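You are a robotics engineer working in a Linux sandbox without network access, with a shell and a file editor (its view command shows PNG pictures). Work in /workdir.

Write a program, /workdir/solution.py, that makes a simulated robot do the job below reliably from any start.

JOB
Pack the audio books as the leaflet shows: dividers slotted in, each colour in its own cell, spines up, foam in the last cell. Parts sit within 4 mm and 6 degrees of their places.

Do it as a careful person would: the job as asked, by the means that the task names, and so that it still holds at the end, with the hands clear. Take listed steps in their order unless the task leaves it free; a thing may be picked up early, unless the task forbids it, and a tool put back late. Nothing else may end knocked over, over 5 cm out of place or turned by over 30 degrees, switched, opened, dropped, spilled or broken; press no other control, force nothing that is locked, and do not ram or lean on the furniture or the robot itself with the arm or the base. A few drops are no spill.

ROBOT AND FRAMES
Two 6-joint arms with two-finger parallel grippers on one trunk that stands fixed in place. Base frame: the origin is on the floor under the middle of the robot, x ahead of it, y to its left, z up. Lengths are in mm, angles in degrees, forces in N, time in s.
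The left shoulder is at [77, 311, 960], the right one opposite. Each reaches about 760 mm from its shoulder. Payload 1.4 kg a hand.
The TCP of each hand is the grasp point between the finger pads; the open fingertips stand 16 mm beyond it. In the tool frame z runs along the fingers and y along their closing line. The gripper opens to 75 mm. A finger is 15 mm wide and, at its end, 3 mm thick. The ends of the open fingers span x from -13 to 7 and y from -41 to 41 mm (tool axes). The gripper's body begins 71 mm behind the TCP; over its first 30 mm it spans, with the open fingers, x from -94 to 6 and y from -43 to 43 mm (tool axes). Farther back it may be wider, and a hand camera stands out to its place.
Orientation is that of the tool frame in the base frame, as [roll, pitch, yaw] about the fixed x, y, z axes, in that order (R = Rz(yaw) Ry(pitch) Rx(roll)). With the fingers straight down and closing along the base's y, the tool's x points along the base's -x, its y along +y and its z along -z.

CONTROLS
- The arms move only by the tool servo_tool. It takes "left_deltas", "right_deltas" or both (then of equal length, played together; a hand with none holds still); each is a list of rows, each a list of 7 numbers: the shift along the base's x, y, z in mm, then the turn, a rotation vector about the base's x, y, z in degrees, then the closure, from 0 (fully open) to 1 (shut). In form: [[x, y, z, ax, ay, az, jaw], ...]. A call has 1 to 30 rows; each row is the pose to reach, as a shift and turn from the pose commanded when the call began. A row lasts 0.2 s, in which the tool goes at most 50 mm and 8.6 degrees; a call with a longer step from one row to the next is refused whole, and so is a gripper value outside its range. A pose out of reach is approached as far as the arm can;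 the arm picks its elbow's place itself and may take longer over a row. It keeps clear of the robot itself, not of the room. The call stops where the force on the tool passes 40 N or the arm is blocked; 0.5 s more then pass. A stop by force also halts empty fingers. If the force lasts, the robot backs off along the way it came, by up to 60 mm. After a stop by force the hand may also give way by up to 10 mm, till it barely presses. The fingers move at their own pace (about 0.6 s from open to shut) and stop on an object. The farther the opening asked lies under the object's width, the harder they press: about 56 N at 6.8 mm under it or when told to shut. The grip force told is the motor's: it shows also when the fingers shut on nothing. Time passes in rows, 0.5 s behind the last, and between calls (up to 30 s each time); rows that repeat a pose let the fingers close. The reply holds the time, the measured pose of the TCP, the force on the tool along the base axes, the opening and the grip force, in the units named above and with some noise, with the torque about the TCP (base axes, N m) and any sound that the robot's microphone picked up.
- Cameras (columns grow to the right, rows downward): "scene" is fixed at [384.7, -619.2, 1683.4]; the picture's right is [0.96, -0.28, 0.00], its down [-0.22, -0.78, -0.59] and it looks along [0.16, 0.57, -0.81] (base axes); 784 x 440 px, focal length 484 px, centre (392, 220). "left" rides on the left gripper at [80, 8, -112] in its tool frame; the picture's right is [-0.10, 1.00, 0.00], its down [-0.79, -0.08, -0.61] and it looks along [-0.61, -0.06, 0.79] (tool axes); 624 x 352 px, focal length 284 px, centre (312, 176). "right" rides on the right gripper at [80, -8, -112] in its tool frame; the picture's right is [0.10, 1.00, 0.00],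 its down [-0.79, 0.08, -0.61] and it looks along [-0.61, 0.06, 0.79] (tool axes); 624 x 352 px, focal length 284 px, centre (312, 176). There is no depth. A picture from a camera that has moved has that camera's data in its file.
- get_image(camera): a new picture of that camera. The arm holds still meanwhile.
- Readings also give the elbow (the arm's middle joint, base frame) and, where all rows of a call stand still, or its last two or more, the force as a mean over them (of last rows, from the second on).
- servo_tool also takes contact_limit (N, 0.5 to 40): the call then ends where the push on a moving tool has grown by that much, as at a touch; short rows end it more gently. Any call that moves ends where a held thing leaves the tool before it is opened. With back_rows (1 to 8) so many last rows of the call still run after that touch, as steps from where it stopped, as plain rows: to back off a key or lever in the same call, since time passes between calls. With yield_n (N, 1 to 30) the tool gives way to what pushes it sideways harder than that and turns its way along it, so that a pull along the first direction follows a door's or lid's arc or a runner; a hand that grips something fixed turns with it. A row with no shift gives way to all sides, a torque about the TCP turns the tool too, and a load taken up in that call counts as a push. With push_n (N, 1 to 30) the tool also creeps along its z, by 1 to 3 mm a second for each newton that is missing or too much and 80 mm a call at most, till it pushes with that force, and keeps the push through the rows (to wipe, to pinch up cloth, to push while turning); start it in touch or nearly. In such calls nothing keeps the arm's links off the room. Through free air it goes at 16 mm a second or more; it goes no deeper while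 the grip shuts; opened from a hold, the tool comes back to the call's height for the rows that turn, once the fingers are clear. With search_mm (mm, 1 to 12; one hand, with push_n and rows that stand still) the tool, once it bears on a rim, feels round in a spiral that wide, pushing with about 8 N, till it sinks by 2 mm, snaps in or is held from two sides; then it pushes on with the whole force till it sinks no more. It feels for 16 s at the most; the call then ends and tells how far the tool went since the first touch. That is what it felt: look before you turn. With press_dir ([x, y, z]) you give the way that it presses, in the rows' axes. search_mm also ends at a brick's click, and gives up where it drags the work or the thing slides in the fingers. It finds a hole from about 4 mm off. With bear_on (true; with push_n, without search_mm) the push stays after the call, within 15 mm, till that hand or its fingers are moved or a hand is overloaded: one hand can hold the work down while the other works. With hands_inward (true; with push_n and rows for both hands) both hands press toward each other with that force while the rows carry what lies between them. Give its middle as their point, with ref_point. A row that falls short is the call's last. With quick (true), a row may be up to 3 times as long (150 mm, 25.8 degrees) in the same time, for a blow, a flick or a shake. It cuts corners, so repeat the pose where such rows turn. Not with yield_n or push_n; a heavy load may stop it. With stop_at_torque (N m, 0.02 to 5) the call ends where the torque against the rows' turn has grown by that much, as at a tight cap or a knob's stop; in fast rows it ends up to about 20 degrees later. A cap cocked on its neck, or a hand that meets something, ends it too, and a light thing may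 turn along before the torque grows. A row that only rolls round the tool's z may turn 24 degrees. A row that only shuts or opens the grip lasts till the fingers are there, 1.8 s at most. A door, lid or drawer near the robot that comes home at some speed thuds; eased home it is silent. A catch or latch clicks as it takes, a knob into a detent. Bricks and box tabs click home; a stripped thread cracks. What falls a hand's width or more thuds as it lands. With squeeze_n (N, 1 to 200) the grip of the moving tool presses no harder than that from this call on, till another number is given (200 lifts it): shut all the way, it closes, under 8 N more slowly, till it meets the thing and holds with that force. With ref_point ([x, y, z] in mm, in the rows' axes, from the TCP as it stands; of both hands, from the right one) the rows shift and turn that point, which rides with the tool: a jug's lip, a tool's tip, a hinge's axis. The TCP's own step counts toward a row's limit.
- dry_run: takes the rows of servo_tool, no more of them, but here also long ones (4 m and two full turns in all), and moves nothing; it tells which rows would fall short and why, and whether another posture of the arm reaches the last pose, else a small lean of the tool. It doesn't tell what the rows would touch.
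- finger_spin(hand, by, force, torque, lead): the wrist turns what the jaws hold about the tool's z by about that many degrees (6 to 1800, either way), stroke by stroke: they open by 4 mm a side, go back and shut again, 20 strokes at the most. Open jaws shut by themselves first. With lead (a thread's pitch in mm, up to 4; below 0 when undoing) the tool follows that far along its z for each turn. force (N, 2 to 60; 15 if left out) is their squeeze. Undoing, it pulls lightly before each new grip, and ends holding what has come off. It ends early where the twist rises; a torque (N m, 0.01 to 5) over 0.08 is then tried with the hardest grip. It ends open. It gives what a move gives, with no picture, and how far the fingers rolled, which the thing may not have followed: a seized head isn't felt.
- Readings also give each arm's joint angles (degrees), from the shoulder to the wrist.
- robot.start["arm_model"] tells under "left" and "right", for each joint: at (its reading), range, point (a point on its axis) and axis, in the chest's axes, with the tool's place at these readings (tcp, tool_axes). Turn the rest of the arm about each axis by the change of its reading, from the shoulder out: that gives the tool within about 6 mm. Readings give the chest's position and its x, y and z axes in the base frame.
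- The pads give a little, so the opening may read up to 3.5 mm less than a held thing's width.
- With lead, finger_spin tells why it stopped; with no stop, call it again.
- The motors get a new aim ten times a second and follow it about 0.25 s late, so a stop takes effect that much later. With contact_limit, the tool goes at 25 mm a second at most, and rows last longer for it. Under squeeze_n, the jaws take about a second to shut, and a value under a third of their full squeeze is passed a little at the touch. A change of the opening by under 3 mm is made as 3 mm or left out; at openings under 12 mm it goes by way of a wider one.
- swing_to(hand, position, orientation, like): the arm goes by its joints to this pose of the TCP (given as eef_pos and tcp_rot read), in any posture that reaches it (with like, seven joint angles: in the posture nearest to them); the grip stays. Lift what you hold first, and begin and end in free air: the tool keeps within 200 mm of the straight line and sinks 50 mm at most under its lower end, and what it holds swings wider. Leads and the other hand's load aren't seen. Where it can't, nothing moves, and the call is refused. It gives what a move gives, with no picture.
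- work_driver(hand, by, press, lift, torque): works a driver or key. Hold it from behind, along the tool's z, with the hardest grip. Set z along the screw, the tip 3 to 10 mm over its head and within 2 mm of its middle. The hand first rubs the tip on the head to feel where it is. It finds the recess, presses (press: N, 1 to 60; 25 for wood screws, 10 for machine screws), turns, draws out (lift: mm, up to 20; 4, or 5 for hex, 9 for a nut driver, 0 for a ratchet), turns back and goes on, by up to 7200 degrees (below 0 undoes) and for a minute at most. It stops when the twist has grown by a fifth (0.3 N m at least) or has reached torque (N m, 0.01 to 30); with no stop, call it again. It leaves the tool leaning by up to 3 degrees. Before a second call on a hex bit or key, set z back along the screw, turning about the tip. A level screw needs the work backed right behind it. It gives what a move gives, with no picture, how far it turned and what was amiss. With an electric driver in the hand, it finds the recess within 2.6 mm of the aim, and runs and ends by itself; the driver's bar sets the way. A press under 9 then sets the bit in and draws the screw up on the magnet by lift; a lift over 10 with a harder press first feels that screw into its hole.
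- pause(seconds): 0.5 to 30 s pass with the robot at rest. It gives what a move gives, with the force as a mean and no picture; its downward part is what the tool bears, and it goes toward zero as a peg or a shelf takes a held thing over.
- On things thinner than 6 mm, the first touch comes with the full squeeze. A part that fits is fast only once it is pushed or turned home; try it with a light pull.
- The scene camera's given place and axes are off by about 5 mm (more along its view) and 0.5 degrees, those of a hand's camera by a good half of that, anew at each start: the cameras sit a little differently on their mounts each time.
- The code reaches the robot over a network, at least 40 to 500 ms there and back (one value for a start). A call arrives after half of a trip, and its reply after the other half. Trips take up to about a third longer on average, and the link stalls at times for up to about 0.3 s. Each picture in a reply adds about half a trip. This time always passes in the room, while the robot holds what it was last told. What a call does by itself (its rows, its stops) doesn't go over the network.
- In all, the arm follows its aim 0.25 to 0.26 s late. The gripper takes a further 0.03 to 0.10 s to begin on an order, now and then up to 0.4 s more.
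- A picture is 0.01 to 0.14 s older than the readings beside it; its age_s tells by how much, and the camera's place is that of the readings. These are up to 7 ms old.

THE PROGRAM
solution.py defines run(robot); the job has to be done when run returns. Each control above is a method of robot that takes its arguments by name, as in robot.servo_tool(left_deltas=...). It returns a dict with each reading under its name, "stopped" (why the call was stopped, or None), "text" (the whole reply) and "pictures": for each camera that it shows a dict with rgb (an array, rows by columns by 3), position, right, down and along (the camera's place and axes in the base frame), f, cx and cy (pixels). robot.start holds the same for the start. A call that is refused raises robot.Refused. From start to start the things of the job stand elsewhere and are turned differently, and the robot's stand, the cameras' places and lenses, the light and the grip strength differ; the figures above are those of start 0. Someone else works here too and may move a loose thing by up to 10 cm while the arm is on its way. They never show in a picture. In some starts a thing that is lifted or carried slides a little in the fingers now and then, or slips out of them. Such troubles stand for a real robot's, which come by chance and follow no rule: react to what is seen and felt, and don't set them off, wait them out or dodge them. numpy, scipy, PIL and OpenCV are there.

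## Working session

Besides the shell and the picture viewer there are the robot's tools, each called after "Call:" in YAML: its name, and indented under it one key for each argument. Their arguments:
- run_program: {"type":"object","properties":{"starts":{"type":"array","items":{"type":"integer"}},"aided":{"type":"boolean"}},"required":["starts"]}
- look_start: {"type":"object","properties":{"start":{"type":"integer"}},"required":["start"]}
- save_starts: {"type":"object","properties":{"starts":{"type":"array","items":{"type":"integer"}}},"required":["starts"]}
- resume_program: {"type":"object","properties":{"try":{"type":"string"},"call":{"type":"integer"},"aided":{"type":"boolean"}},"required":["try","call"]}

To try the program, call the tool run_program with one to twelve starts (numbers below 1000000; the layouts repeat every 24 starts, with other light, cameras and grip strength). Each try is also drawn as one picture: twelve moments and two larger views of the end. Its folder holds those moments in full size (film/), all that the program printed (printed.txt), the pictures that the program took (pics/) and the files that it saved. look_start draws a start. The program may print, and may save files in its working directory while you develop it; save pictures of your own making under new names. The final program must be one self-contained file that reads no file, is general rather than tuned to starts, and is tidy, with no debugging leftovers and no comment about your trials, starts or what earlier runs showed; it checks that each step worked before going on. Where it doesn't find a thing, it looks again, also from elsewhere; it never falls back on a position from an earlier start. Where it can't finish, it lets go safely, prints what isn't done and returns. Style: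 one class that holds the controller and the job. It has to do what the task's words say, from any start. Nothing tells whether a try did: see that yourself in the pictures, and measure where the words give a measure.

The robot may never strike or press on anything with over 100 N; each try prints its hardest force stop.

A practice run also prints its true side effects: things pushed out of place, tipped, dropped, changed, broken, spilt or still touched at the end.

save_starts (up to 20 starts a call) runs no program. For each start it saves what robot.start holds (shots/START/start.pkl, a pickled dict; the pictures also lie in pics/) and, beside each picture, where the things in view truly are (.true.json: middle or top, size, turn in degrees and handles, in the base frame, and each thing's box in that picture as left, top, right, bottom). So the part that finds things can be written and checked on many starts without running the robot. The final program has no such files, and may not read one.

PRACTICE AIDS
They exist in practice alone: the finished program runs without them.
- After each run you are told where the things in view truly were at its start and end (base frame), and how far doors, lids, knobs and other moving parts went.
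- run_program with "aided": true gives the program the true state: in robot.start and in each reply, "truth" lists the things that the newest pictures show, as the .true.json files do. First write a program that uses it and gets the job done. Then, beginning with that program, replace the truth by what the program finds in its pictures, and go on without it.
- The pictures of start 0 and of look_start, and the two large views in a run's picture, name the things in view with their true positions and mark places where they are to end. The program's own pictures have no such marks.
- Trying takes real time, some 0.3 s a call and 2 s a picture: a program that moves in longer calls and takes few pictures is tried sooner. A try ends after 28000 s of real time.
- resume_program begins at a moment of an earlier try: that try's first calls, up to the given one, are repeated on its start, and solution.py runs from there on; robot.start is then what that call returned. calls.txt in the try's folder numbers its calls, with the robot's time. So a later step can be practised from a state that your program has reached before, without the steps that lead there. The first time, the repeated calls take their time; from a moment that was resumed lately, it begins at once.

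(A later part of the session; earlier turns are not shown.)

```bash
cd /workdir; cat src/a_head.py src/b_core.py
```

```text
"""Packs the audio book box as its leaflet shows.

The box is slid between the two racks, where both hands reach it. The comb and
the cross dividers are slotted in, the cassettes go into their cells by colour
and the foam block goes in last.

All things are modelled as sets of cuboids, whose edges are fitted to the
pictures. One Kalman filter holds the poses of the things together with the
errors of the arms and cameras. Lengths are in mm, angles in degrees.
"""
import itertools

import cv2
import numpy as np
from scipy.optimize import linear_sum_assignment
from scipy.spatial import ConvexHull
from scipy.spatial.transform import Rotation

TABLE = 740.0
BOX_HALF = (124.2, 90.3)
RIM, FLOOR, WALL, LINER, GROOVE, PITCH = 57.0, 9.0, 5.8, 4.2, 5.0, 41.0
RACK_HALF = (135.0, 125.0)
BOARD = 6.0
SIZES = {"cassette": (109.0, 17.0, 70.0), "foam": (108.0, 34.0, 68.0),
         "comb": (167.0, 3.0, 48.0), "cross": (235.0, 3.0, 48.0)}

# The leaflet's rows, from left to right as seen from the label.
BACK_ROW = ("red", "yellow", "blue", "white")
FRONT_ROW = ("green", "orange", "purple", "foam")
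SHADES = {"red": (170, 35, 35), "yellow": (205, 170, 30), "blue": (35, 75, 170),
          "white": (200, 200, 195), "green": (30, 120, 60), "orange": (215, 105, 30),
          "purple": (95, 45, 145)}
# Shade, brightness against the picture's light parts, and the leeway of both, where not as for a coloured cassette.
LOOKS = {"box": ((170, 125, 75), -0.6, 0.2, 0.8), "foam": ((50, 52, 57), -1.3, 0.16, 0.5),
         "comb": ((110, 108, 102), -0.5, 0.12, 0.6), "cross": ((110, 108, 102), -0.5, 0.12, 0.6),
         "white": (SHADES["white"], 0.1, 0.16, 0.5)}

DIVIDERS = ("comb", "cross")

# Where along a part the fingers take it, and the hand's tilt. More tilt reaches farther.
SPOTS = {"comb": ((-62, 8), (-62, 15), (-62, 25), (-62, 32)),
         "cross": ((-68, 8), (-68, 15), (-72, 22), (-78, 30), (-80, 38))}
SPOTS["cassette"] = SPOTS["foam"] = ((0, 5), (-5, 12), (-12, 18), (-20, 24), (-28, 29), (-34, 33),
                                     (-38, 38), (-40, 42))

OPENING = 75.0
MATCH = 0.38  # the share of a thing's edges that a picture has to show
BITE = 18.0  # how far the fingertips reach down a part
CRUISE = TABLE + 98  # the lowest point of a hand on the way
SLIDE = 18.0  # a load is carried this much higher, as it may slide down between the fingers
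OVERRUN = 55.0  # how far a travelling hand goes on after its load has dropped
PRESS = 18.0  # how far a hand is aimed below a thing that it drags; the soft arm makes some newtons of that
CUBE = np.array(list(itertools.product((-1.0, 1.0), repeat=3)))
STANDING = np.array([1, 1, 0.02, 0.005, 0.005, 0.3])  # how a thing on the table can shift


class Record:
    """A bundle of named values."""

    def __init__(self, **values):
        self.__dict__.update(values)


class Trouble(Exception):
    """A step that could not be done."""


class Postponed(Trouble):
    """A step that is not worth trying again before something else has been done."""


# ---------------------------------------------------------------- geometry

def pose(shift=(0, 0, 0), turn=(0, 0, 0)):
    """A 4x4 transform from a shift and a rotation vector."""
    matrix = np.eye(4)
    matrix[:3, :3] = cv2.Rodrigues(np.radians(np.asarray(turn, float)))[0]
    matrix[:3, 3] = shift
    return matrix


def poses(shifts, turns):
    matrices = np.tile(np.eye(4), (len(shifts), 1, 1))
    matrices[:, :3, :3], matrices[:, :3, 3] = turns.as_matrix(), shifts
    return matrices


def twist(matrix):
    """The shift and the rotation vector of a transform."""
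    return np.r_[matrix[:3, 3], Rotation.from_matrix(matrix[:3, :3]).as_rotvec(degrees=True)]


def inverse(matrix):
    result = np.eye(4)
    result[:3, :3] = matrix[:3, :3].T
    result[:3, 3] = -result[:3, :3] @ matrix[:3, 3]
    return result


def apply(matrix, points):
    return np.asarray(points, float) @ matrix[:3, :3].T + matrix[:3, 3]


def offset(start, end):
    """Shift and turn from one pose to another, both along the base axes."""
    step = end @ inverse(start)
    return np.r_[end[:3, 3] - start[:3, 3], twist(step)[3:]]


def moved(matrix, shift=(0, 0, 0), turn=(0, 0, 0)):
    """A pose shifted and turned about its own origin, along the base axes."""
    result = pose(turn=turn) @ matrix
    result[:3, 3] = matrix[:3, 3] + shift
    return result


def heading(matrix):
    return np.degrees(np.arctan2(matrix[1, 0], matrix[0, 0]))


def wrapped(angle, period=360.0):
    return (angle + period / 2) % period - period / 2


def hand_pose(position, azimuth=0.0, tilt=0.0):
    """Fingers down, then tilted towards the azimuth, in which the hand's camera looks."""
    return pose(position, (0, 0, azimuth)) @ pose(turn=(0, 180 - tilt, 0))


# ---------------------------------------------------------------- shapes
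# A shape is an array of cuboids (lowest and highest corner). Its origin is the
# middle of its underside, x runs along it and z is up.

def block(x, y, z):
    return np.sort(np.array([x, y, z], float)).T


def box_shape():
    length, width = BOX_HALF
    inner_x, inner_y, gap = length - WALL, width - WALL, GROOVE / 2
    stops = np.r_[LINER - inner_y, [k * PITCH + side * gap for k in (-1, 0, 1) for side in (-1, 1)],
                  inner_y - LINER].reshape(-1, 2)
    blocks = [block((-length, length), (-width, width), (0, FLOOR))]
    for side in (-1, 1):
        blocks.append(block((-length, length), (side * inner_y, side * width), (0, RIM)))
        blocks.append(block((side * inner_x, side * length), (-width, width), (0, RIM)))
        blocks += [block((end * gap, end * (inner_x - LINER)),
                         (side * (inner_y - LINER), side * inner_y), (FLOOR, RIM)) for end in (-1, 1)]
        blocks += [block((side * (inner_x - LINER), side * inner_x), span, (FLOOR, RIM))
                   for span in stops]
    return np.array(blocks)


def part_shape(kind):
    length, thickness, height = SIZES[kind]
    across = (-thickness / 2, thickness / 2)
    if kind not in ("comb", "cross"):
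        return np.array([block((-length / 2, length / 2), across, (0, height))])
    slots = (-PITCH, 0, PITCH) if kind == "comb" else (0,)
    stops = np.r_[-length / 2, [slot + side * GROOVE / 2 for slot in slots for side in (-1, 1)],
                  length / 2].reshape(-1, 2)
    back = (0, height / 2) if kind == "comb" else (height / 2, height)
    return np.array([block((-length / 2, length / 2), across, back)]
                    + [block(span, across, (0, height)) for span in stops])


def rack_slots(side):
    """Where the cassettes and the dividers stand on a rack; side is +1 for the left one."""
    cassettes = [(x, side * y) for y in (-100, -60, -20, 20) for x in (-66, 66)]
    del cassettes[1]
    return cassettes, [(0, side * 67), (0, side * 107)]


def rack_shape(side):
    blocks = [block((-RACK_HALF[0], RACK_HALF[0]), (-RACK_HALF[1], RACK_HALF[1]), (0, BOARD))]
    for slots, half, gap in zip(rack_slots(side), (50, 100), (9.5, 2.5)):
        blocks += [block((x - half, x + half), (y + k * gap, y + k * (gap + 3)), (BOARD, BOARD + 14))
                   for x, y in slots for k in (-1, 1)]
    return np.array(blocks)


def finger_drop(tilt):
    """How far the lowest corner of a fingertip is below the TCP at this tilt."""
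    return 16 * np.cos(np.radians(tilt)) + 7 * np.sin(np.radians(tilt))


def top_grip(size, along, tilt, lean=0.0, bite=BITE, spare=19.0):
    """The hand's pose in a block's frame, and its opening, for a grip over the block's top.

    A hand that leans to one side turns the block as it closes.
    """
    _, thickness, height = size
    half, cos, sin = thickness / 2, np.cos(np.radians(lean)), abs(np.sin(np.radians(lean)))
    tips = half * (cos - sin) - min(bite, height - 1)
    far, near = half * (cos + sin), (tips * sin - half) / cos
    middle = (along, np.sign(lean) * (far + near) / 2, tips + finger_drop(tilt))
    return (pose((0, 0, height - half), (lean, 0, 0)) @ hand_pose(middle, 0, tilt),
            min(far - near + spare, OPENING))


def rolled(kind, roll):
    """A part as a block that stands on one of its long sides: its frame in the part's, and its size."""
    length, thickness, height = SIZES[kind]
    size = (length, height, thickness) if roll % 180 else SIZES[kind]
    return pose((0, 0, height / 2), (roll, 0, 0)) @ pose((0, 0, -size[2] / 2)), size


def hand_hulls(opening):
    """Corner points of the two fingers, the gripper's body and the camera, in the tool frame."""
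    finger = np.array([(7, 0, 16), (-13, 0, 16), (7, 3, 16), (-13, 3, 16), (7, 0, -71),
                       (-94, 0, -71), (-94, 25, -71), (7, 25, -60), (7, 25, -90)], float)
    return ([(finger + (0, opening / 2, 0)) * (1, side, 1) for side in (-1, 1)]
            + [CUBE * (51, 46, 21) + (-44, 0, -89), CUBE * (50, 18, 16) + (50, 0, -116)])


def hand_points(opening):
    """Points all over the hand, in the tool frame."""
    return np.vstack([np.linspace(hull[a], hull[b], 9) for hull in hand_hulls(opening)
                      for a, b in itertools.combinations(range(len(hull)), 2)])


def gap_to_hand(points, opening):
    """About how far points, given in a hand's frame, stay from that hand."""
    planes = [ConvexHull(hull).equations for hull in hand_hulls(opening)]
    return min((points @ each[:, :3].T + each[:, 3]).max(1).min() for each in planes)


def corners(shape):
    low, high = shape[:, 0].min(0), shape[:, 1].max(0)
    return np.array(list(itertools.product(*zip(low, high))))


def footprint(shape):
    return corners(shape)[-1, :2]


def clearance(first, first_half, second, second_half):
    """The gap between rectangles given by (x, y, heading) and half sizes; below 0 they overlap."""
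    first, second = np.asarray(first, float), np.asarray(second, float)
    between = (second[..., 0] - first[..., 0]) + 1j * (second[..., 1] - first[..., 1])
    turn = np.radians(second[..., 2] - first[..., 2])
    cos, sin, gaps = np.abs(np.cos(turn)), np.abs(np.sin(turn)), []
    for place, own, other in ((first, first_half, second_half), (second, second_half, first_half)):
        local = between * np.exp(-1j * np.radians(place[..., 2]))
        gaps += [np.abs(local.real) - own[0] - cos * other[0] - sin * other[1],
                 np.abs(local.imag) - own[1] - sin * other[0] - cos * other[1]]
    return np.max(gaps, axis=0)


def edge_points(shape, spacing):
    """Points on the cuboids' edges, with direction, edge number and the two face normals."""
    rows = []
    for low, high in shape:
        for axis, ends in itertools.product(range(3), itertools.product((0, 1), repeat=2)):
            count = max(1, int((high[axis] - low[axis]) / spacing))
            points, normals = np.empty((count, 3)), np.zeros(3)
            points[:, axis] = low[axis] + (np.arange(count) + 0.5) / count * (high[axis] - low[axis])
            for other, end in zip(np.delete(np.arange(3), axis), ends):
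                points[:, other] = (low, high)[end][other]
                normals[other] = 2 * end - 1
            rows.append(np.c_[points, np.tile(np.r_[np.eye(3)[axis], normals, len(rows)], (count, 1))])
    rows = np.vstack(rows)
    return Record(point=rows[:, :3], along=rows[:, 3:6], normals=rows[:, 6:9],
                  edge=rows[:, 9].astype(int))


def face_points(size, spacing):
    """Points on the faces of a block around the origin, each with its share of the area along the normal."""
    counts, rows = np.ceil(size / spacing).astype(int), []
    for axis, side in itertools.product(range(3), (-1, 1)):
        lines = [(np.arange(count) + 0.5) / count - 0.5 for count in counts]
        lines[axis] = [side / 2]
        area = side * np.eye(3)[axis] * np.prod(np.delete(size / counts, axis))
        rows += [np.r_[size * point, area] for point in itertools.product(*lines)]
    return Record(point=np.array(rows)[:, :3], area=np.array(rows)[:, 3:])


def cast(origin, directions, solids):
    """Depth, solid and face axis that each ray meets first; solids are (pose, shape) pairs."""
    depth = np.full(len(directions), np.inf)
    solid, face = np.full((2, len(directions)), -1)
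    for number, (matrix, shape) in enumerate(solids):
        start = apply(inverse(matrix), origin)
        local = directions @ matrix[:3, :3]
        slope = 1 / np.where(np.abs(local) < 1e-9, 1e-9, local)
        bounds = (corners(shape)[[0, -1], None] - start) * slope
        rays = np.flatnonzero(bounds.min(0).max(1) < bounds.max(0).min(1))
        low, high = ((shape[:, k] - start) * slope[rays, None] for k in (0, 1))
        entry = np.minimum(low, high)
        near, far = entry.max(2), np.maximum(low, high).min(2)
        near = np.where((near < far) & (near > 0), near, np.inf)
        first = (np.arange(len(rays)), near.argmin(1))
        closer = near[first] < depth[rays]
        rays = rays[closer]
        depth[rays], solid[rays], face[rays] = near[first][closer], number, entry[first].argmax(1)[closer]
    return depth, solid, face


# ---------------------------------------------------------------- pictures

def camera_pose(picture):
    matrix = np.eye(4)
    axes = np.transpose([picture["right"], picture["down"], picture["along"]])
    matrix[:3, :3], matrix[:3, 3] = Rotation.from_matrix(axes).as_matrix(), picture["position"]
    return matrix


def prepared(view):
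    """Adds to a view what the edge fits work on: log colours with the hue stressed, and edge maps."""
    log = np.log(view.rgb + 20)
    view.features = np.ascontiguousarray(2 * log - 1.4 * log.mean(2, keepdims=True))
    view.coarse, view.fine = edge_maps(view.features, view.hidden)
    return view


def hue(rgb):
    """Red over green and green over blue, as logarithms."""
    return -np.diff(np.log(np.asarray(rgb, np.float32) + 12), axis=-1)


def project(view, points):
    """Pixels of points that are given in the camera's frame."""
    return view.focal * points[..., :2] / np.maximum(points[..., 2:], 1.0) + view.centre


def look_up(maps, pixels, layer=0):
    """Values of a stack of maps at the nearest pixels; zero outside the picture."""
    _, height, width = maps.shape
    column, row = np.rint(pixels[..., 0]).astype(np.int32), np.rint(pixels[..., 1]).astype(np.int32)
    inside = (column >= 0) & (column < width) & (row >= 0) & (row < height)
    return maps.take((layer * height + row) * width + column, mode="clip") * inside


def blurred(image, sigma):
    return cv2.GaussianBlur(image, (0, 0), sigma)


def edge_maps(features, hidden):
    """How much each pixel looks like an edge, for twelve directions, coarse and fine."""
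    smooth = blurred(features, 0.8)
    gx, gy = cv2.Sobel(smooth, -1, 1, 0) / 8, cv2.Sobel(smooth, -1, 0, 1) / 8
    xx, xy, yy = (np.einsum("ijk,ijk->ij", a, b) for a, b in ((gx, gx), (gx, gy), (gy, gy)))
    power = [np.sqrt(np.abs(c * c * xx + 2 * c * s * xy + s * s * yy)) for c, s in
             ((np.float32(np.cos(a)), np.float32(np.sin(a))) for a in np.arange(12) * np.pi / 12)]
< truncated lines 345-558 >
        """Joint angles for a nominal pose, and by how much they miss it."""
        angles, weights = np.array([0, 35, 85, 40, 90, 0.0]), np.array([1, 1, 1, 3, 3, 3])
        for _ in range(25):
            miss = offset(self.chain(arm, angles)[0], goal) * weights
            if np.linalg.norm(miss) < 0.1:
                break
            rates = self.jacobian(arm, angles) * weights[:, None]
            step = np.linalg.solve(rates.T @ rates + 0.01 * np.eye(6), rates.T @ miss)
            step *= min(1, 35 / np.abs(step).max())
            angles = np.clip(angles + step, *arm.limits.T)
        return angles, np.linalg.norm(miss)

    def as_read(self, arm, goal):
        """What the readings will tell when the hand truly has this pose."""
        reading = arm.reading @ inverse(self.frame(arm)) @ goal
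        for _ in range(2):
            truly = self.true_pose(arm, self.solve(arm, reading)[0], reading, self.mean[arm.states])
            reading = reading @ inverse(truly) @ goal
        return reading

    def slack(self, arm, goal):
        """The degrees that the tightest joint has to spare at this true pose; below 0 it is out of reach."""
        angles, miss = self.solve(arm, arm.reading @ inverse(self.frame(arm)) @ goal)
        return min(np.abs(arm.limits - angles[:, None]).min(), (angles[2] - 22) / 2.7) - miss

    def reaches(self, arm, goal, spare=6):
        return self.slack(arm, goal) > spare

    # ------------------------------------------------------------ seeing

    def make_camera(self, name, arm, spread):
        place = camera_pose(self.robot.start["pictures"][name])
        if arm is not None:
            place = inverse(arm.reading) @ place
        return Record(kind="camera", name=name, parent=arm, place=place, states=self.add_states(spread))

    def snap(self, camera):
        """Takes a picture and prepares it for fitting."""
        picture = self.robot.get_image(camera=camera.name)["pictures"][camera.name]
        if camera.parent is not None:
            self.renew_remainder(camera.parent, picture)
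        view = Record(camera=camera, rgb=np.array(picture["rgb"], np.float32), focal=picture["f"],
                      centre=np.array([picture["cx"], picture["cy"]]) - 0.5)
        view.hidden = np.any([self.arm_mask(view, arm, self.frame(arm), arm.angles)
                              for arm in self.arms], axis=0)
        return prepared(view)

    def renew_remainder(self, arm, picture):
        """The farther the arm has moved since its last picture, the less its remainder holds."""
        arm.reading = camera_pose(picture) @ inverse(arm.camera.place)
        kept = 0.98 * np.exp(-0.5 * np.sum((arm.angles - arm.seen_at) ** 2) / 30 ** 2)
        states, arm.seen_at = arm.states[-6:], arm.angles
        self.mean[states] *= kept
        self.covariance[states] *= kept
        self.covariance[:, states] *= kept
        self.covariance[states, states] += (1 - kept ** 2) * self.ARM_SPREAD[-6:] ** 2

    def arm_mask(self, view, arm, hand, angles):
        """The pixels that an arm may hide."""
        mask = np.zeros(view.rgb.shape[:2], np.uint8)
        hulls = hand_hulls(arm.width)
        if arm is view.camera.parent:
            del hulls[3:]
        else:
            links = np.vstack([apply(inverse(hand), self.chain(arm, angles)[1][1:5]), (-44, 0, -130)])
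            hulls += [36 * CUBE + point for a, b in zip(links, links[1:]) for point in np.linspace(a, b, 7)]
        to_camera = inverse(self.frame(view.camera)) @ hand
        for hull in hulls:
            points = apply(to_camera, hull)
            if points[:, 2].min() > 10:
                cv2.fillConvexPoly(mask, cv2.convexHull(project(view, points).astype(np.int32)), 1)
        return cv2.dilate(mask, np.ones((11, 11), np.uint8)) > 0

    def visible_edges(self, view, things, mean, alone=False):
        """Points on those edges of the things that the camera should see."""
        solids = {thing: (self.relative(thing, view.camera, mean), thing.shape)
                  for thing in things + ([] if alone else self.known())}
        columns = []
        for index, thing in enumerate(things):
            matrix = solids[thing][0]
            spacing = np.clip(4 * np.linalg.norm(matrix[:3, 3]) / view.focal, 2, 8)
            edges = edge_points(thing.shape, spacing)
            facing = ((apply(inverse(matrix), (0, 0, 0)) - edges.point) * edges.normals > 0).any(1)
            rough = (edges.point[:, 2] < 0.5) & (thing.parent is None)
            columns.append(np.c_[edges.point, edges.along, apply(matrix, edges.point),
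                                 edges.along @ matrix[:3, :3].T, edges.edge + 1000 * index, rough][facing])
        rows = np.vstack(columns)
        pixels = project(view, rows[:, 6:9])
        tangents = project(view, rows[:, 6:9] + 0.1 * rows[:, 9:12]) - pixels
        lengths = np.linalg.norm(tangents, axis=1)
        keep = ((rows[:, 8] > 25) & (lengths * rows[:, 8] > 0.025 * view.focal)
                & (pixels > 3).all(1) & (pixels < np.array(view.hidden.shape[::-1]) - 4).all(1))
        if not alone:
            keep &= ~look_up(view.hidden[None], pixels)
        rows, pixels, normals = rows[keep], pixels[keep], tangents[keep] / lengths[keep, None] @ [[0, 1], [-1, 0]]
        hits = [cast(np.zeros(3), np.c_[(pixels + k * normals - view.centre) / view.focal, np.ones(len(rows))],
                     list(solids.values())) for k in (-0.02, 0.02)]
        on = [(np.abs(depth - rows[:, 8]) < 0.5) & (solid == rows[:, 12] // 1000) for depth, solid, _ in hits]
        keep = ((on[0] | on[1]) & (np.minimum(hits[0][0], hits[1][0]) > rows[:, 8] - 0.5)
                & ~(on[0] & on[1] & (hits[0][2] == hits[1][2])))
        rows, crease = rows[keep], (on[0] & on[1])[keep]
        _, edge, counts = np.unique(rows[:, 12], return_inverse=True, return_counts=True)
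        return Record(point=rows[:, :3], along=rows[:, 3:6], owner=(rows[:, 12] // 1000).astype(int),
                      count=counts[edge], rough=rows[:, 13] > 0, crease=crease,
                      weight=np.where(crease, 0.4, 0.7) / np.sqrt(counts[edge] + 4))

    def edge_geometry(self, view, things, edges, mean):
        """Pixels and normals of edge points, and how they move with their thing."""
        matrices = np.array([self.relative(thing, view.camera, mean) for thing in things])[edges.owner]
        turns = matrices[:, :3, :3]
        points = np.einsum("nij,nj->ni", turns, edges.point) + matrices[:, :3, 3]
        depth = np.maximum(points[:, 2], 10)[:, None, None]
        rates = view.focal / depth * (turns[:, :2] - points[:, :2, None] / depth * turns[:, 2:])
        tangents = np.einsum("nij,nj->ni", rates, edges.along)
        normals = tangents / np.linalg.norm(tangents, axis=1)[:, None] @ [[0, 1], [-1, 0]]
        rates = np.concatenate([rates, np.radians(np.cross(edges.point[:, None], rates))], axis=2)
        return project(view, points), normals, rates, view.focal / depth[:, 0, 0]

    def fit(self, view, things, least=MATCH):
        """Fits the things' edges to a picture and learns from it if enough of them match.

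        Returns the share that matches; it is not a number if the things are out of sight.
        """
        for thing in things:
            thing.match = np.nan
        edges = self.visible_edges(view, things, self.mean)
        if len(edges.point) < 20:
            return np.nan
        values, vectors = np.linalg.eigh(self.covariance)
        root, known = vectors * np.sqrt(np.maximum(values, 0)), {}
        motions = np.vstack([self.relative_sensitivity(thing, view.camera, known) for thing in things]) @ root
        basis = np.linalg.svd(motions, full_matrices=False)[2].T
        problem = Record(view=view, things=things, root=root @ basis,
                         motions=(motions @ basis).reshape(len(things), 6, -1))
        results = [self.refine(problem, guess) for guess in self.guesses(problem, edges)]
        result = max(results, key=lambda result: result.score)
        if result.match >= least:
            shrink = np.eye(len(result.guess)) - np.linalg.inv(result.information)
            self.mean = self.mean + problem.root @ result.guess
            self.covariance = self.covariance - problem.root @ shrink @ problem.root.T
        for thing, match in zip(things, result.matches):
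            thing.match = match
        return result.match

    def fit_loosely(self, view, things, doubts):
        """Fits with more room for some things, given as the arguments of loosen. The room goes if it fails."""
        covariance = self.covariance.copy()
        for doubt in doubts:
            self.loosen(*doubt)
        match = self.fit(view, things, MATCH + 0.04)
        if not match >= MATCH + 0.04:
            self.covariance = covariance
        return match

    def measure(self, view, things):
        """Fits standing things. If they don't match, the arm or the box may be farther off than thought."""
        match = self.fit(view, things)
        if match < MATCH:
            doubts = [(self.box, STANDING * 6)]
            if view.camera.parent:
                doubts.append((view.camera.parent, (4, 4, 4, 1.2, 1.2, 1.2)))
            self.fit_loosely(view, self.standing(), doubts)
            match = self.fit(view, things, least=np.inf)
        return match

    def guesses(self, problem, edges):
        """The few best starting points for a fit, out of many drawn from what is known so far."""
        view = problem.view
        pixels, normals, rates, _ = self.edge_geometry(view, problem.things, edges, self.mean)
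        chosen = self.random.permutation(len(pixels))[:350]
        rates = rates[chosen] @ problem.motions[edges.owner[chosen]]
        pixels, normals = pixels[chosen].astype(np.float32), normals[chosen]
        weights = (edges.weight[chosen] * len(edges.weight) / len(chosen)).astype(np.float32)
        across = np.einsum("ni,nij->nj", normals, rates) / np.sqrt(len(chosen))
        _, spread, axes = np.linalg.svd(across, full_matrices=False)
        used = np.clip(np.sum(spread > 0.3), 1, 8)
        spread, axes, layers = spread[:used], axes[:used], direction_layer(normals)
        rates = (rates @ axes.T).reshape(-1, used).T.astype(np.float32)

        def score(maps, draws):
            shifted = (pixels + (part.astype(np.float32) @ rates).reshape(len(part), -1, 2)
                       for part in np.array_split(draws, len(draws) // 500 + 1))
            return (np.concatenate([look_up(maps, part, layers) @ weights for part in shifted])
                    - 0.3 * np.sum(draws ** 2, axis=1))

        count = int(np.clip(30 * np.prod(1 + spread / 1.5), 300, 16000))
        draws = np.vstack([np.zeros(used), 1.3 * self.random.normal(size=(count, used))])
        draws = draws[np.argsort(-score(view.coarse, draws))[:40 if count > 2000 else 12]]
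        for maps, step in zip([view.coarse] * 4 + [view.fine] * 5, (2, 1.5, 1.5, 1, 1, 1, 0.7, 0.5, 0.4)):
            noise = self.random.normal(size=(len(draws), 24, used)) * np.minimum(0.7 * step / spread, 0.5)
            noise[:, 0] = 0
            trials = draws[:, None] + noise
            scores = score(maps, trials.reshape(-1, used)).reshape(len(draws), -1)
            draws = trials[np.arange(len(draws)), scores.argmax(1)]
        best = []
        for draw in draws[np.argsort(-scores.max(1))]:
            if all(np.linalg.norm((draw - other) * spread) > 1.5 for other in best):
                best.append(draw)
        return [draw @ axes for draw in best[:3]]

    def refine(self, problem, guess):
        """Robust least squares on the distances between the model's edges and the picture's."""
        view, things = problem.view, problem.things
        for round_, reach in enumerate((2.5, 2.0, 1.5, 1.2)):
            mean = self.mean + problem.root @ guess
            if round_ == 0:
                edges = self.visible_edges(view, things, mean)
                if len(edges.point) < 20:
                    return Record(score=-np.inf, match=0.0, matches=[0.0] * len(things))
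            pixels, normals, rates, scale = self.edge_geometry(view, things, edges, mean)
            gaps, clarity = nearest_edges(view.features, pixels, normals, reach)
            rates = np.einsum("ni,nij->nj", np.einsum("ni,nij->nj", normals, rates), problem.motions[edges.owner])
            bias = (0.15 if view.camera.parent else 0.5) ** 2 + (np.where(edges.rough, 1.5, 0.15) * scale) ** 2
            trust = clarity / (0.3 ** 2 + 0.5 * edges.count * bias)
            step = np.zeros_like(guess)
            for _ in range(4):
                weights = trust / (1 + ((gaps - rates @ step) / (0.6 * reach)) ** 2) ** 2
                information = rates.T @ (rates * weights[:, None]) + np.eye(len(guess))
                step = np.linalg.solve(information, rates.T @ (weights * gaps) - guess)
            guess, gaps = guess + step, gaps - rates @ step
        agreement = clarity * np.exp(-0.5 * (gaps / 0.6) ** 2)
        counted = edges.weight * ~edges.rough
        sums, totals = (np.bincount(edges.owner, terms, len(things)) for terms in (agreement * counted, counted))
        return Record(guess=guess, information=information,
                      score=sums.sum() - 0.3 * guess @ guess, match=sums.sum() / max(totals.sum(), 1e-6),
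                      matches=np.where(totals > 1, sums / np.maximum(totals, 1), np.nan))

    def sweep(self, view, thing, xs, ys, yaws, tint=None):
        """Scores of a thing standing at each of a grid of places: by edges, and by its colour."""
        grid = np.array([(x, y, 0) for x in xs for y in ys], float)
        middle, scores = grid.mean(0), []
        to_camera = inverse(self.frame(view.camera))
        shifts = ((grid - middle) @ to_camera[:3, :3].T).astype(np.float32)[:, None]
        low, high = corners(thing.shape)[[0, -1]]
        inside = low + (high - low) * self.random.uniform(0.05, 0.95, (60, 3))
        kept = thing.parent, thing.place
        for yaw in yaws:
            thing.parent, thing.place = None, pose(middle + (0, 0, TABLE), (0, 0, yaw))
            edges = self.visible_edges(view, [thing], self.mean, alone=True)
            normals = self.edge_geometry(view, [thing], edges, self.mean)[1]
            chosen = self.random.permutation(len(normals))[:160]
            matrix = self.relative(thing, view.camera)
            pixels = project(view, apply(matrix, edges.point[chosen]).astype(np.float32) + shifts)
            weights = np.where(edges.crease[chosen], 0.5, 1)
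            score = look_up(view.coarse, pixels, direction_layer(normals[chosen])) @ weights / weights.sum()
            if tint is not None:
                score += look_up(tint[None], project(view, apply(matrix, inside) + shifts)).mean(1)
            scores.append(score)
        thing.parent, thing.place = kept
        places = [(*point[:2], yaw) for yaw in yaws for point in grid]
        return np.array(places), np.concatenate(scores)
```

```bash
cd /workdir; sed -n 340,376p src/a_head.py; sed -n 1,185p src/b_core.py
```

```text
    smooth = blurred(features, 0.8)
    gx, gy = cv2.Sobel(smooth, -1, 1, 0) / 8, cv2.Sobel(smooth, -1, 0, 1) / 8
    xx, xy, yy = (np.einsum("ijk,ijk->ij", a, b) for a, b in ((gx, gx), (gx, gy), (gy, gy)))
    power = [np.sqrt(np.abs(c * c * xx + 2 * c * s * xy + s * s * yy)) for c, s in
             ((np.float32(np.cos(a)), np.float32(np.sin(a))) for a in np.arange(12) * np.pi / 12)]
    coarse, fine = [], []
    for k in range(12):
        edge = np.tanh(np.maximum(power[k] - 1.5 * power[k - 6], 0) / 0.06)
        clutter = 0.7 * blurred(edge, 6)
        coarse.append(1.6 * (blurred(edge, 2) - clutter) * ~hidden)
        fine.append((blurred(edge, 0.7) - clutter) * ~hidden)
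    return np.array(coarse), np.array(fine)


def direction_layer(normals):
    return np.rint(np.arctan2(normals[:, 1], normals[:, 0]) * 12 / np.pi).astype(np.int32) % 12


def nearest_edges(features, pixels, normals, reach):
    """Distance along each normal to the likeliest edge, and how clear that edge is."""
    steps = np.arange(-2 * reach - 1, 2 * reach + 1.1, 0.5)
    tangents = normals @ [[0, -1], [1, 0]]
    profile = 0
    for slide in (-1.5, -0.5, 0.5, 1.5):
        grid = ((pixels + slide * tangents)[:, None] + steps[:, None] * normals[:, None])
        profile = profile + cv2.remap(features, grid.astype(np.float32), None, cv2.INTER_CUBIC,
                                      borderMode=cv2.BORDER_REPLICATE) / 4
    contrast = np.linalg.norm(profile[:, 4:] - profile[:, :-4], axis=2)
    before, peak, after = contrast[:, :-2], contrast[:, 1:-1], contrast[:, 2:]
    steps = steps[3:-3]
    merit = ((peak >= before) & (peak > after)) * np.tanh(peak / 0.4) * np.exp(-0.5 * (steps / reach) ** 2)
    best = (np.arange(len(merit)), merit.argmax(1))
    before, peak, after, found = before[best], peak[best], after[best], merit[best] > 0
    shift = steps[best[1]] + 0.25 * (before - after) / np.minimum(before - 2 * peak + after, -1e-6)
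    return np.where(found, shift, 0), found * np.tanh(peak / 0.2) ** 2


class Packer:
    """The controller and the job."""

    def __init__(self, robot):
        self.robot = robot
        self.random = np.random.default_rng(0)
        self.mean, self.covariance = np.zeros(0), np.zeros((0, 0))
        self.things, self.parts, self.racks = [], [], []
        self.box = self.foam = self.label_side = None
        self.certain = self.add_states(np.zeros(6))
        self.arms = [self.make_arm(name, side) for name, side in (("left", 1), ("right", -1))]
        self.scene = self.make_camera("scene", None, [6, 6, 8, 0.5, 0.5, 0.5])
        self.prior = self.mean.copy(), self.covariance.copy()

    # ------------------------------------------------------------ the filter

    def add_states(self, spread):
        known = len(self.mean)
        self.mean = np.r_[self.mean, np.zeros(len(spread))]
        self.covariance = np.pad(self.covariance, (0, len(spread)))
        self.covariance[known:, known:] = np.diag(np.square(spread))
        return np.arange(known, len(self.mean))

    def add_thing(self, kind, shape, parent, place, spread):
        thing = Record(kind=kind, name=kind, shape=shape, parent=parent, place=place, match=0.0, lost=False,
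                       states=self.add_states(spread))
        self.things.append(thing)
        return thing

    def frame(self, thing, mean=None):
        """The true pose of a thing, camera or hand in the base frame."""
        mean = self.mean if mean is None else mean
        if thing is None:
            return np.eye(4)
        error = mean[thing.states]
        if thing.kind == "arm":
            return self.true_pose(thing, thing.angles, thing.reading, error)
        return self.frame(thing.parent, mean) @ thing.place @ pose(error[:3], error[3:])

    def sensitivity(self, thing, known):
        """How a frame moves, along its own axes, with each state; known is a cache."""
        if thing is None:
            return np.zeros((6, len(self.mean)))
        if id(thing) not in known:
            back = inverse(self.frame(thing))
            rows = self.carried(back @ self.frame(thing.parent), self.sensitivity(thing.parent, known))
            if thing.kind == "arm":
                for state in thing.states:
                    mean = self.mean.copy()
                    mean[state] += 0.1
                    rows[:, state] = twist(back @ self.frame(thing, mean)) / 0.1
            else:
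                rows[:, thing.states] = np.eye(6)
            known[id(thing)] = rows
        return known[id(thing)]

    @staticmethod
    def carried(matrix, rows):
        """Small motions of a frame, seen in another frame in which the first has this pose."""
        turn = matrix[:3, :3] @ rows[3:]
        return np.vstack([matrix[:3, :3] @ rows[:3] + np.cross(matrix[:3, 3], np.radians(turn).T).T, turn])

    def relative(self, thing, base, mean=None):
        return inverse(self.frame(base, mean)) @ self.frame(thing, mean)

    def relative_sensitivity(self, thing, base, known):
        return (self.sensitivity(thing, known)
                - self.carried(self.relative(base, thing), self.sensitivity(base, known)))

    def attach(self, thing, parent):
        """From now on the thing rides with this parent."""
        change = np.eye(len(self.mean))
        change[thing.states] = self.relative_sensitivity(thing, parent, {})
        self.covariance = change @ self.covariance @ change.T
        thing.place, thing.parent = self.relative(thing, parent), parent
        self.mean[thing.states] = 0

    def reframe(self, thing, change):
        """Describes a symmetrical thing in another of its frames."""
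        error, rates = self.mean[thing.states], self.carried(inverse(change), np.eye(6))
        thing.place = thing.place @ pose(error[:3], error[3:]) @ change
        self.mean[thing.states] = 0
        self.covariance[thing.states] = rates @ self.covariance[thing.states]
        self.covariance[:, thing.states] = self.covariance[:, thing.states] @ rates.T

    def loosen(self, thing, spread, pivot=(0, 0, 0)):
        """Allows for an unseen shift of a thing and a turn about this point of it."""
        noise = self.carried(pose(pivot), np.diag(np.asarray(spread, float)))
        self.covariance[np.ix_(thing.states[-6:], thing.states[-6:])] += noise @ noise.T

    def reset(self, thing, parent, place, spread, axes=slice(None)):
        """Gives a thing a new place and forgets what was known about these axes of it."""
        thing.parent, thing.place, thing.lost = parent, place, False
        self.mean[thing.states] = 0
        self.covariance[thing.states[axes]] = 0
        self.covariance[:, thing.states[axes]] = 0
        self.loosen(thing, spread)

    def lose(self, thing):
        """Notes that a thing isn't where it was thought to be."""
        self.reset(thing, None, self.frame(thing), np.zeros(6))
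        thing.lost = True

    def known(self):
        return [thing for thing in self.things if not thing.lost and not (thing.parent and thing.parent.lost)]

    def standing(self):
        return [thing for thing in self.known() if thing.parent not in self.arms]

    def family(self, parent):
        return [parent] + [part for part in self.parts if part.parent is parent]

    def load(self, arm):
        return next((thing for thing in self.things if thing.parent is arm), None)

    def ground(self, thing):
        """A thing's x, y and heading."""
        matrix = self.frame(thing)
        return np.array([*matrix[:2, 3], heading(matrix)])

    # ------------------------------------------------------------ the arms

    # Spread of an arm's errors: joint zeros, joint gains, sag under gravity, shift and
    # lean of its base, and a remainder at the hand that changes with the posture.
    ARM_SPREAD = np.r_[[1, 1, 1, 3, 3, 3], [0.25] * 6, [0.4] * 3, [8, 8, 8, 0.3, 0.3],
                       [0.9] * 3, [0.18] * 3]

    def make_arm(self, name, side):
        start = self.robot.start
        model = start["arm_model"][name]
        chest = np.eye(4)
        chest[:3, :3], chest[:3, 3] = np.transpose(start["chest axes"]), start["chest position"]
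        home = np.eye(4)
        home[:3, :3], home[:3, 3] = np.transpose(model["tool_axes"]), model["tcp"]
        limits = np.array(model["range"])
        joints = np.flatnonzero(limits[:, 1] > limits[:, 0])
        axes = np.array(model["axis"])[joints] @ chest[:3, :3].T
        arm = Record(kind="arm", name=name, side=side, parent=None, lost=False, joints=joints,
                     limits=limits[joints], zero=np.array(model["at"])[joints], home=chest @ home,
                     pivots=apply(chest, np.array(model["point"])[joints]),
                     axes=axes / np.linalg.norm(axes, axis=1)[:, None],
                     states=self.add_states(self.ARM_SPREAD), trim=np.zeros(6), held=0.0)
        self.take_reading(arm, start)
        arm.command, arm.opening, arm.seen_at = arm.reading, arm.width, arm.angles
        arm.camera = self.make_camera(name, arm, [2.5, 2.5, 2.5, 0.3, 0.3, 0.3])
        return arm

    @staticmethod
    def take_reading(arm, reply):
        arm.reading = np.eye(4)
        arm.reading[:3, :3] = Rotation.from_euler("xyz", reply[arm.name + "_tcp_rot"], degrees=True).as_matrix()
        arm.reading[:3, 3] = reply[arm.name + "_eef_pos"]
        arm.posture = list(reply[arm.name + "_joint angles"])
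        arm.angles = np.array(arm.posture)[arm.joints]
        arm.width = reply[arm.name + "_gripper_width"]

    @staticmethod
    def chain(arm, angles):
        """The hand's nominal pose and the joints' pivots and axes at these angles."""
        matrix, pivots, axes = np.eye(4), np.empty((6, 3)), np.empty((6, 3))
        for k, angle in enumerate(angles - arm.zero):
            pivots[k], axes[k] = apply(matrix, arm.pivots[k]), matrix[:3, :3] @ arm.axes[k]
            step = pose(turn=arm.axes[k] * angle)
            step[:3, 3] = arm.pivots[k] - step[:3, :3] @ arm.pivots[k]
            matrix = matrix @ step
        return matrix @ arm.home, pivots, axes

    def jacobian(self, arm, angles):
        """The hand's shift and turn for a degree of each joint."""
        hand, pivots, axes = self.chain(arm, angles)
        return np.vstack([np.radians(np.cross(axes, hand[:3, 3] - pivots).T), axes.T])

    def true_pose(self, arm, angles, reading, error):
        nominal, pivots, axes = self.chain(arm, angles)
        levers = apply(nominal, (-30, 0, -100)) - pivots[1:4]
        bend = error[:6] + error[6:12] * (angles - arm.zero) / 60
        bend[1:4] += error[12:15] * np.cross(axes[1:4], levers)[:, 2] / (400, 300, 100)
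        base = pose(arm.pivots[0] + error[15:18], (*error[18:20], 0)) @ pose(-arm.pivots[0])
        return (base @ self.chain(arm, angles + bend)[0] @ inverse(nominal) @ reading
                @ pose(error[20:23], error[23:]))

    def solve(self, arm, goal):
        """Joint angles for a nominal pose, and by how much they miss it."""
        angles, weights = np.array([0, 35, 85, 40, 90, 0.0]), np.array([1, 1, 1, 3, 3, 3])
        for _ in range(25):
```

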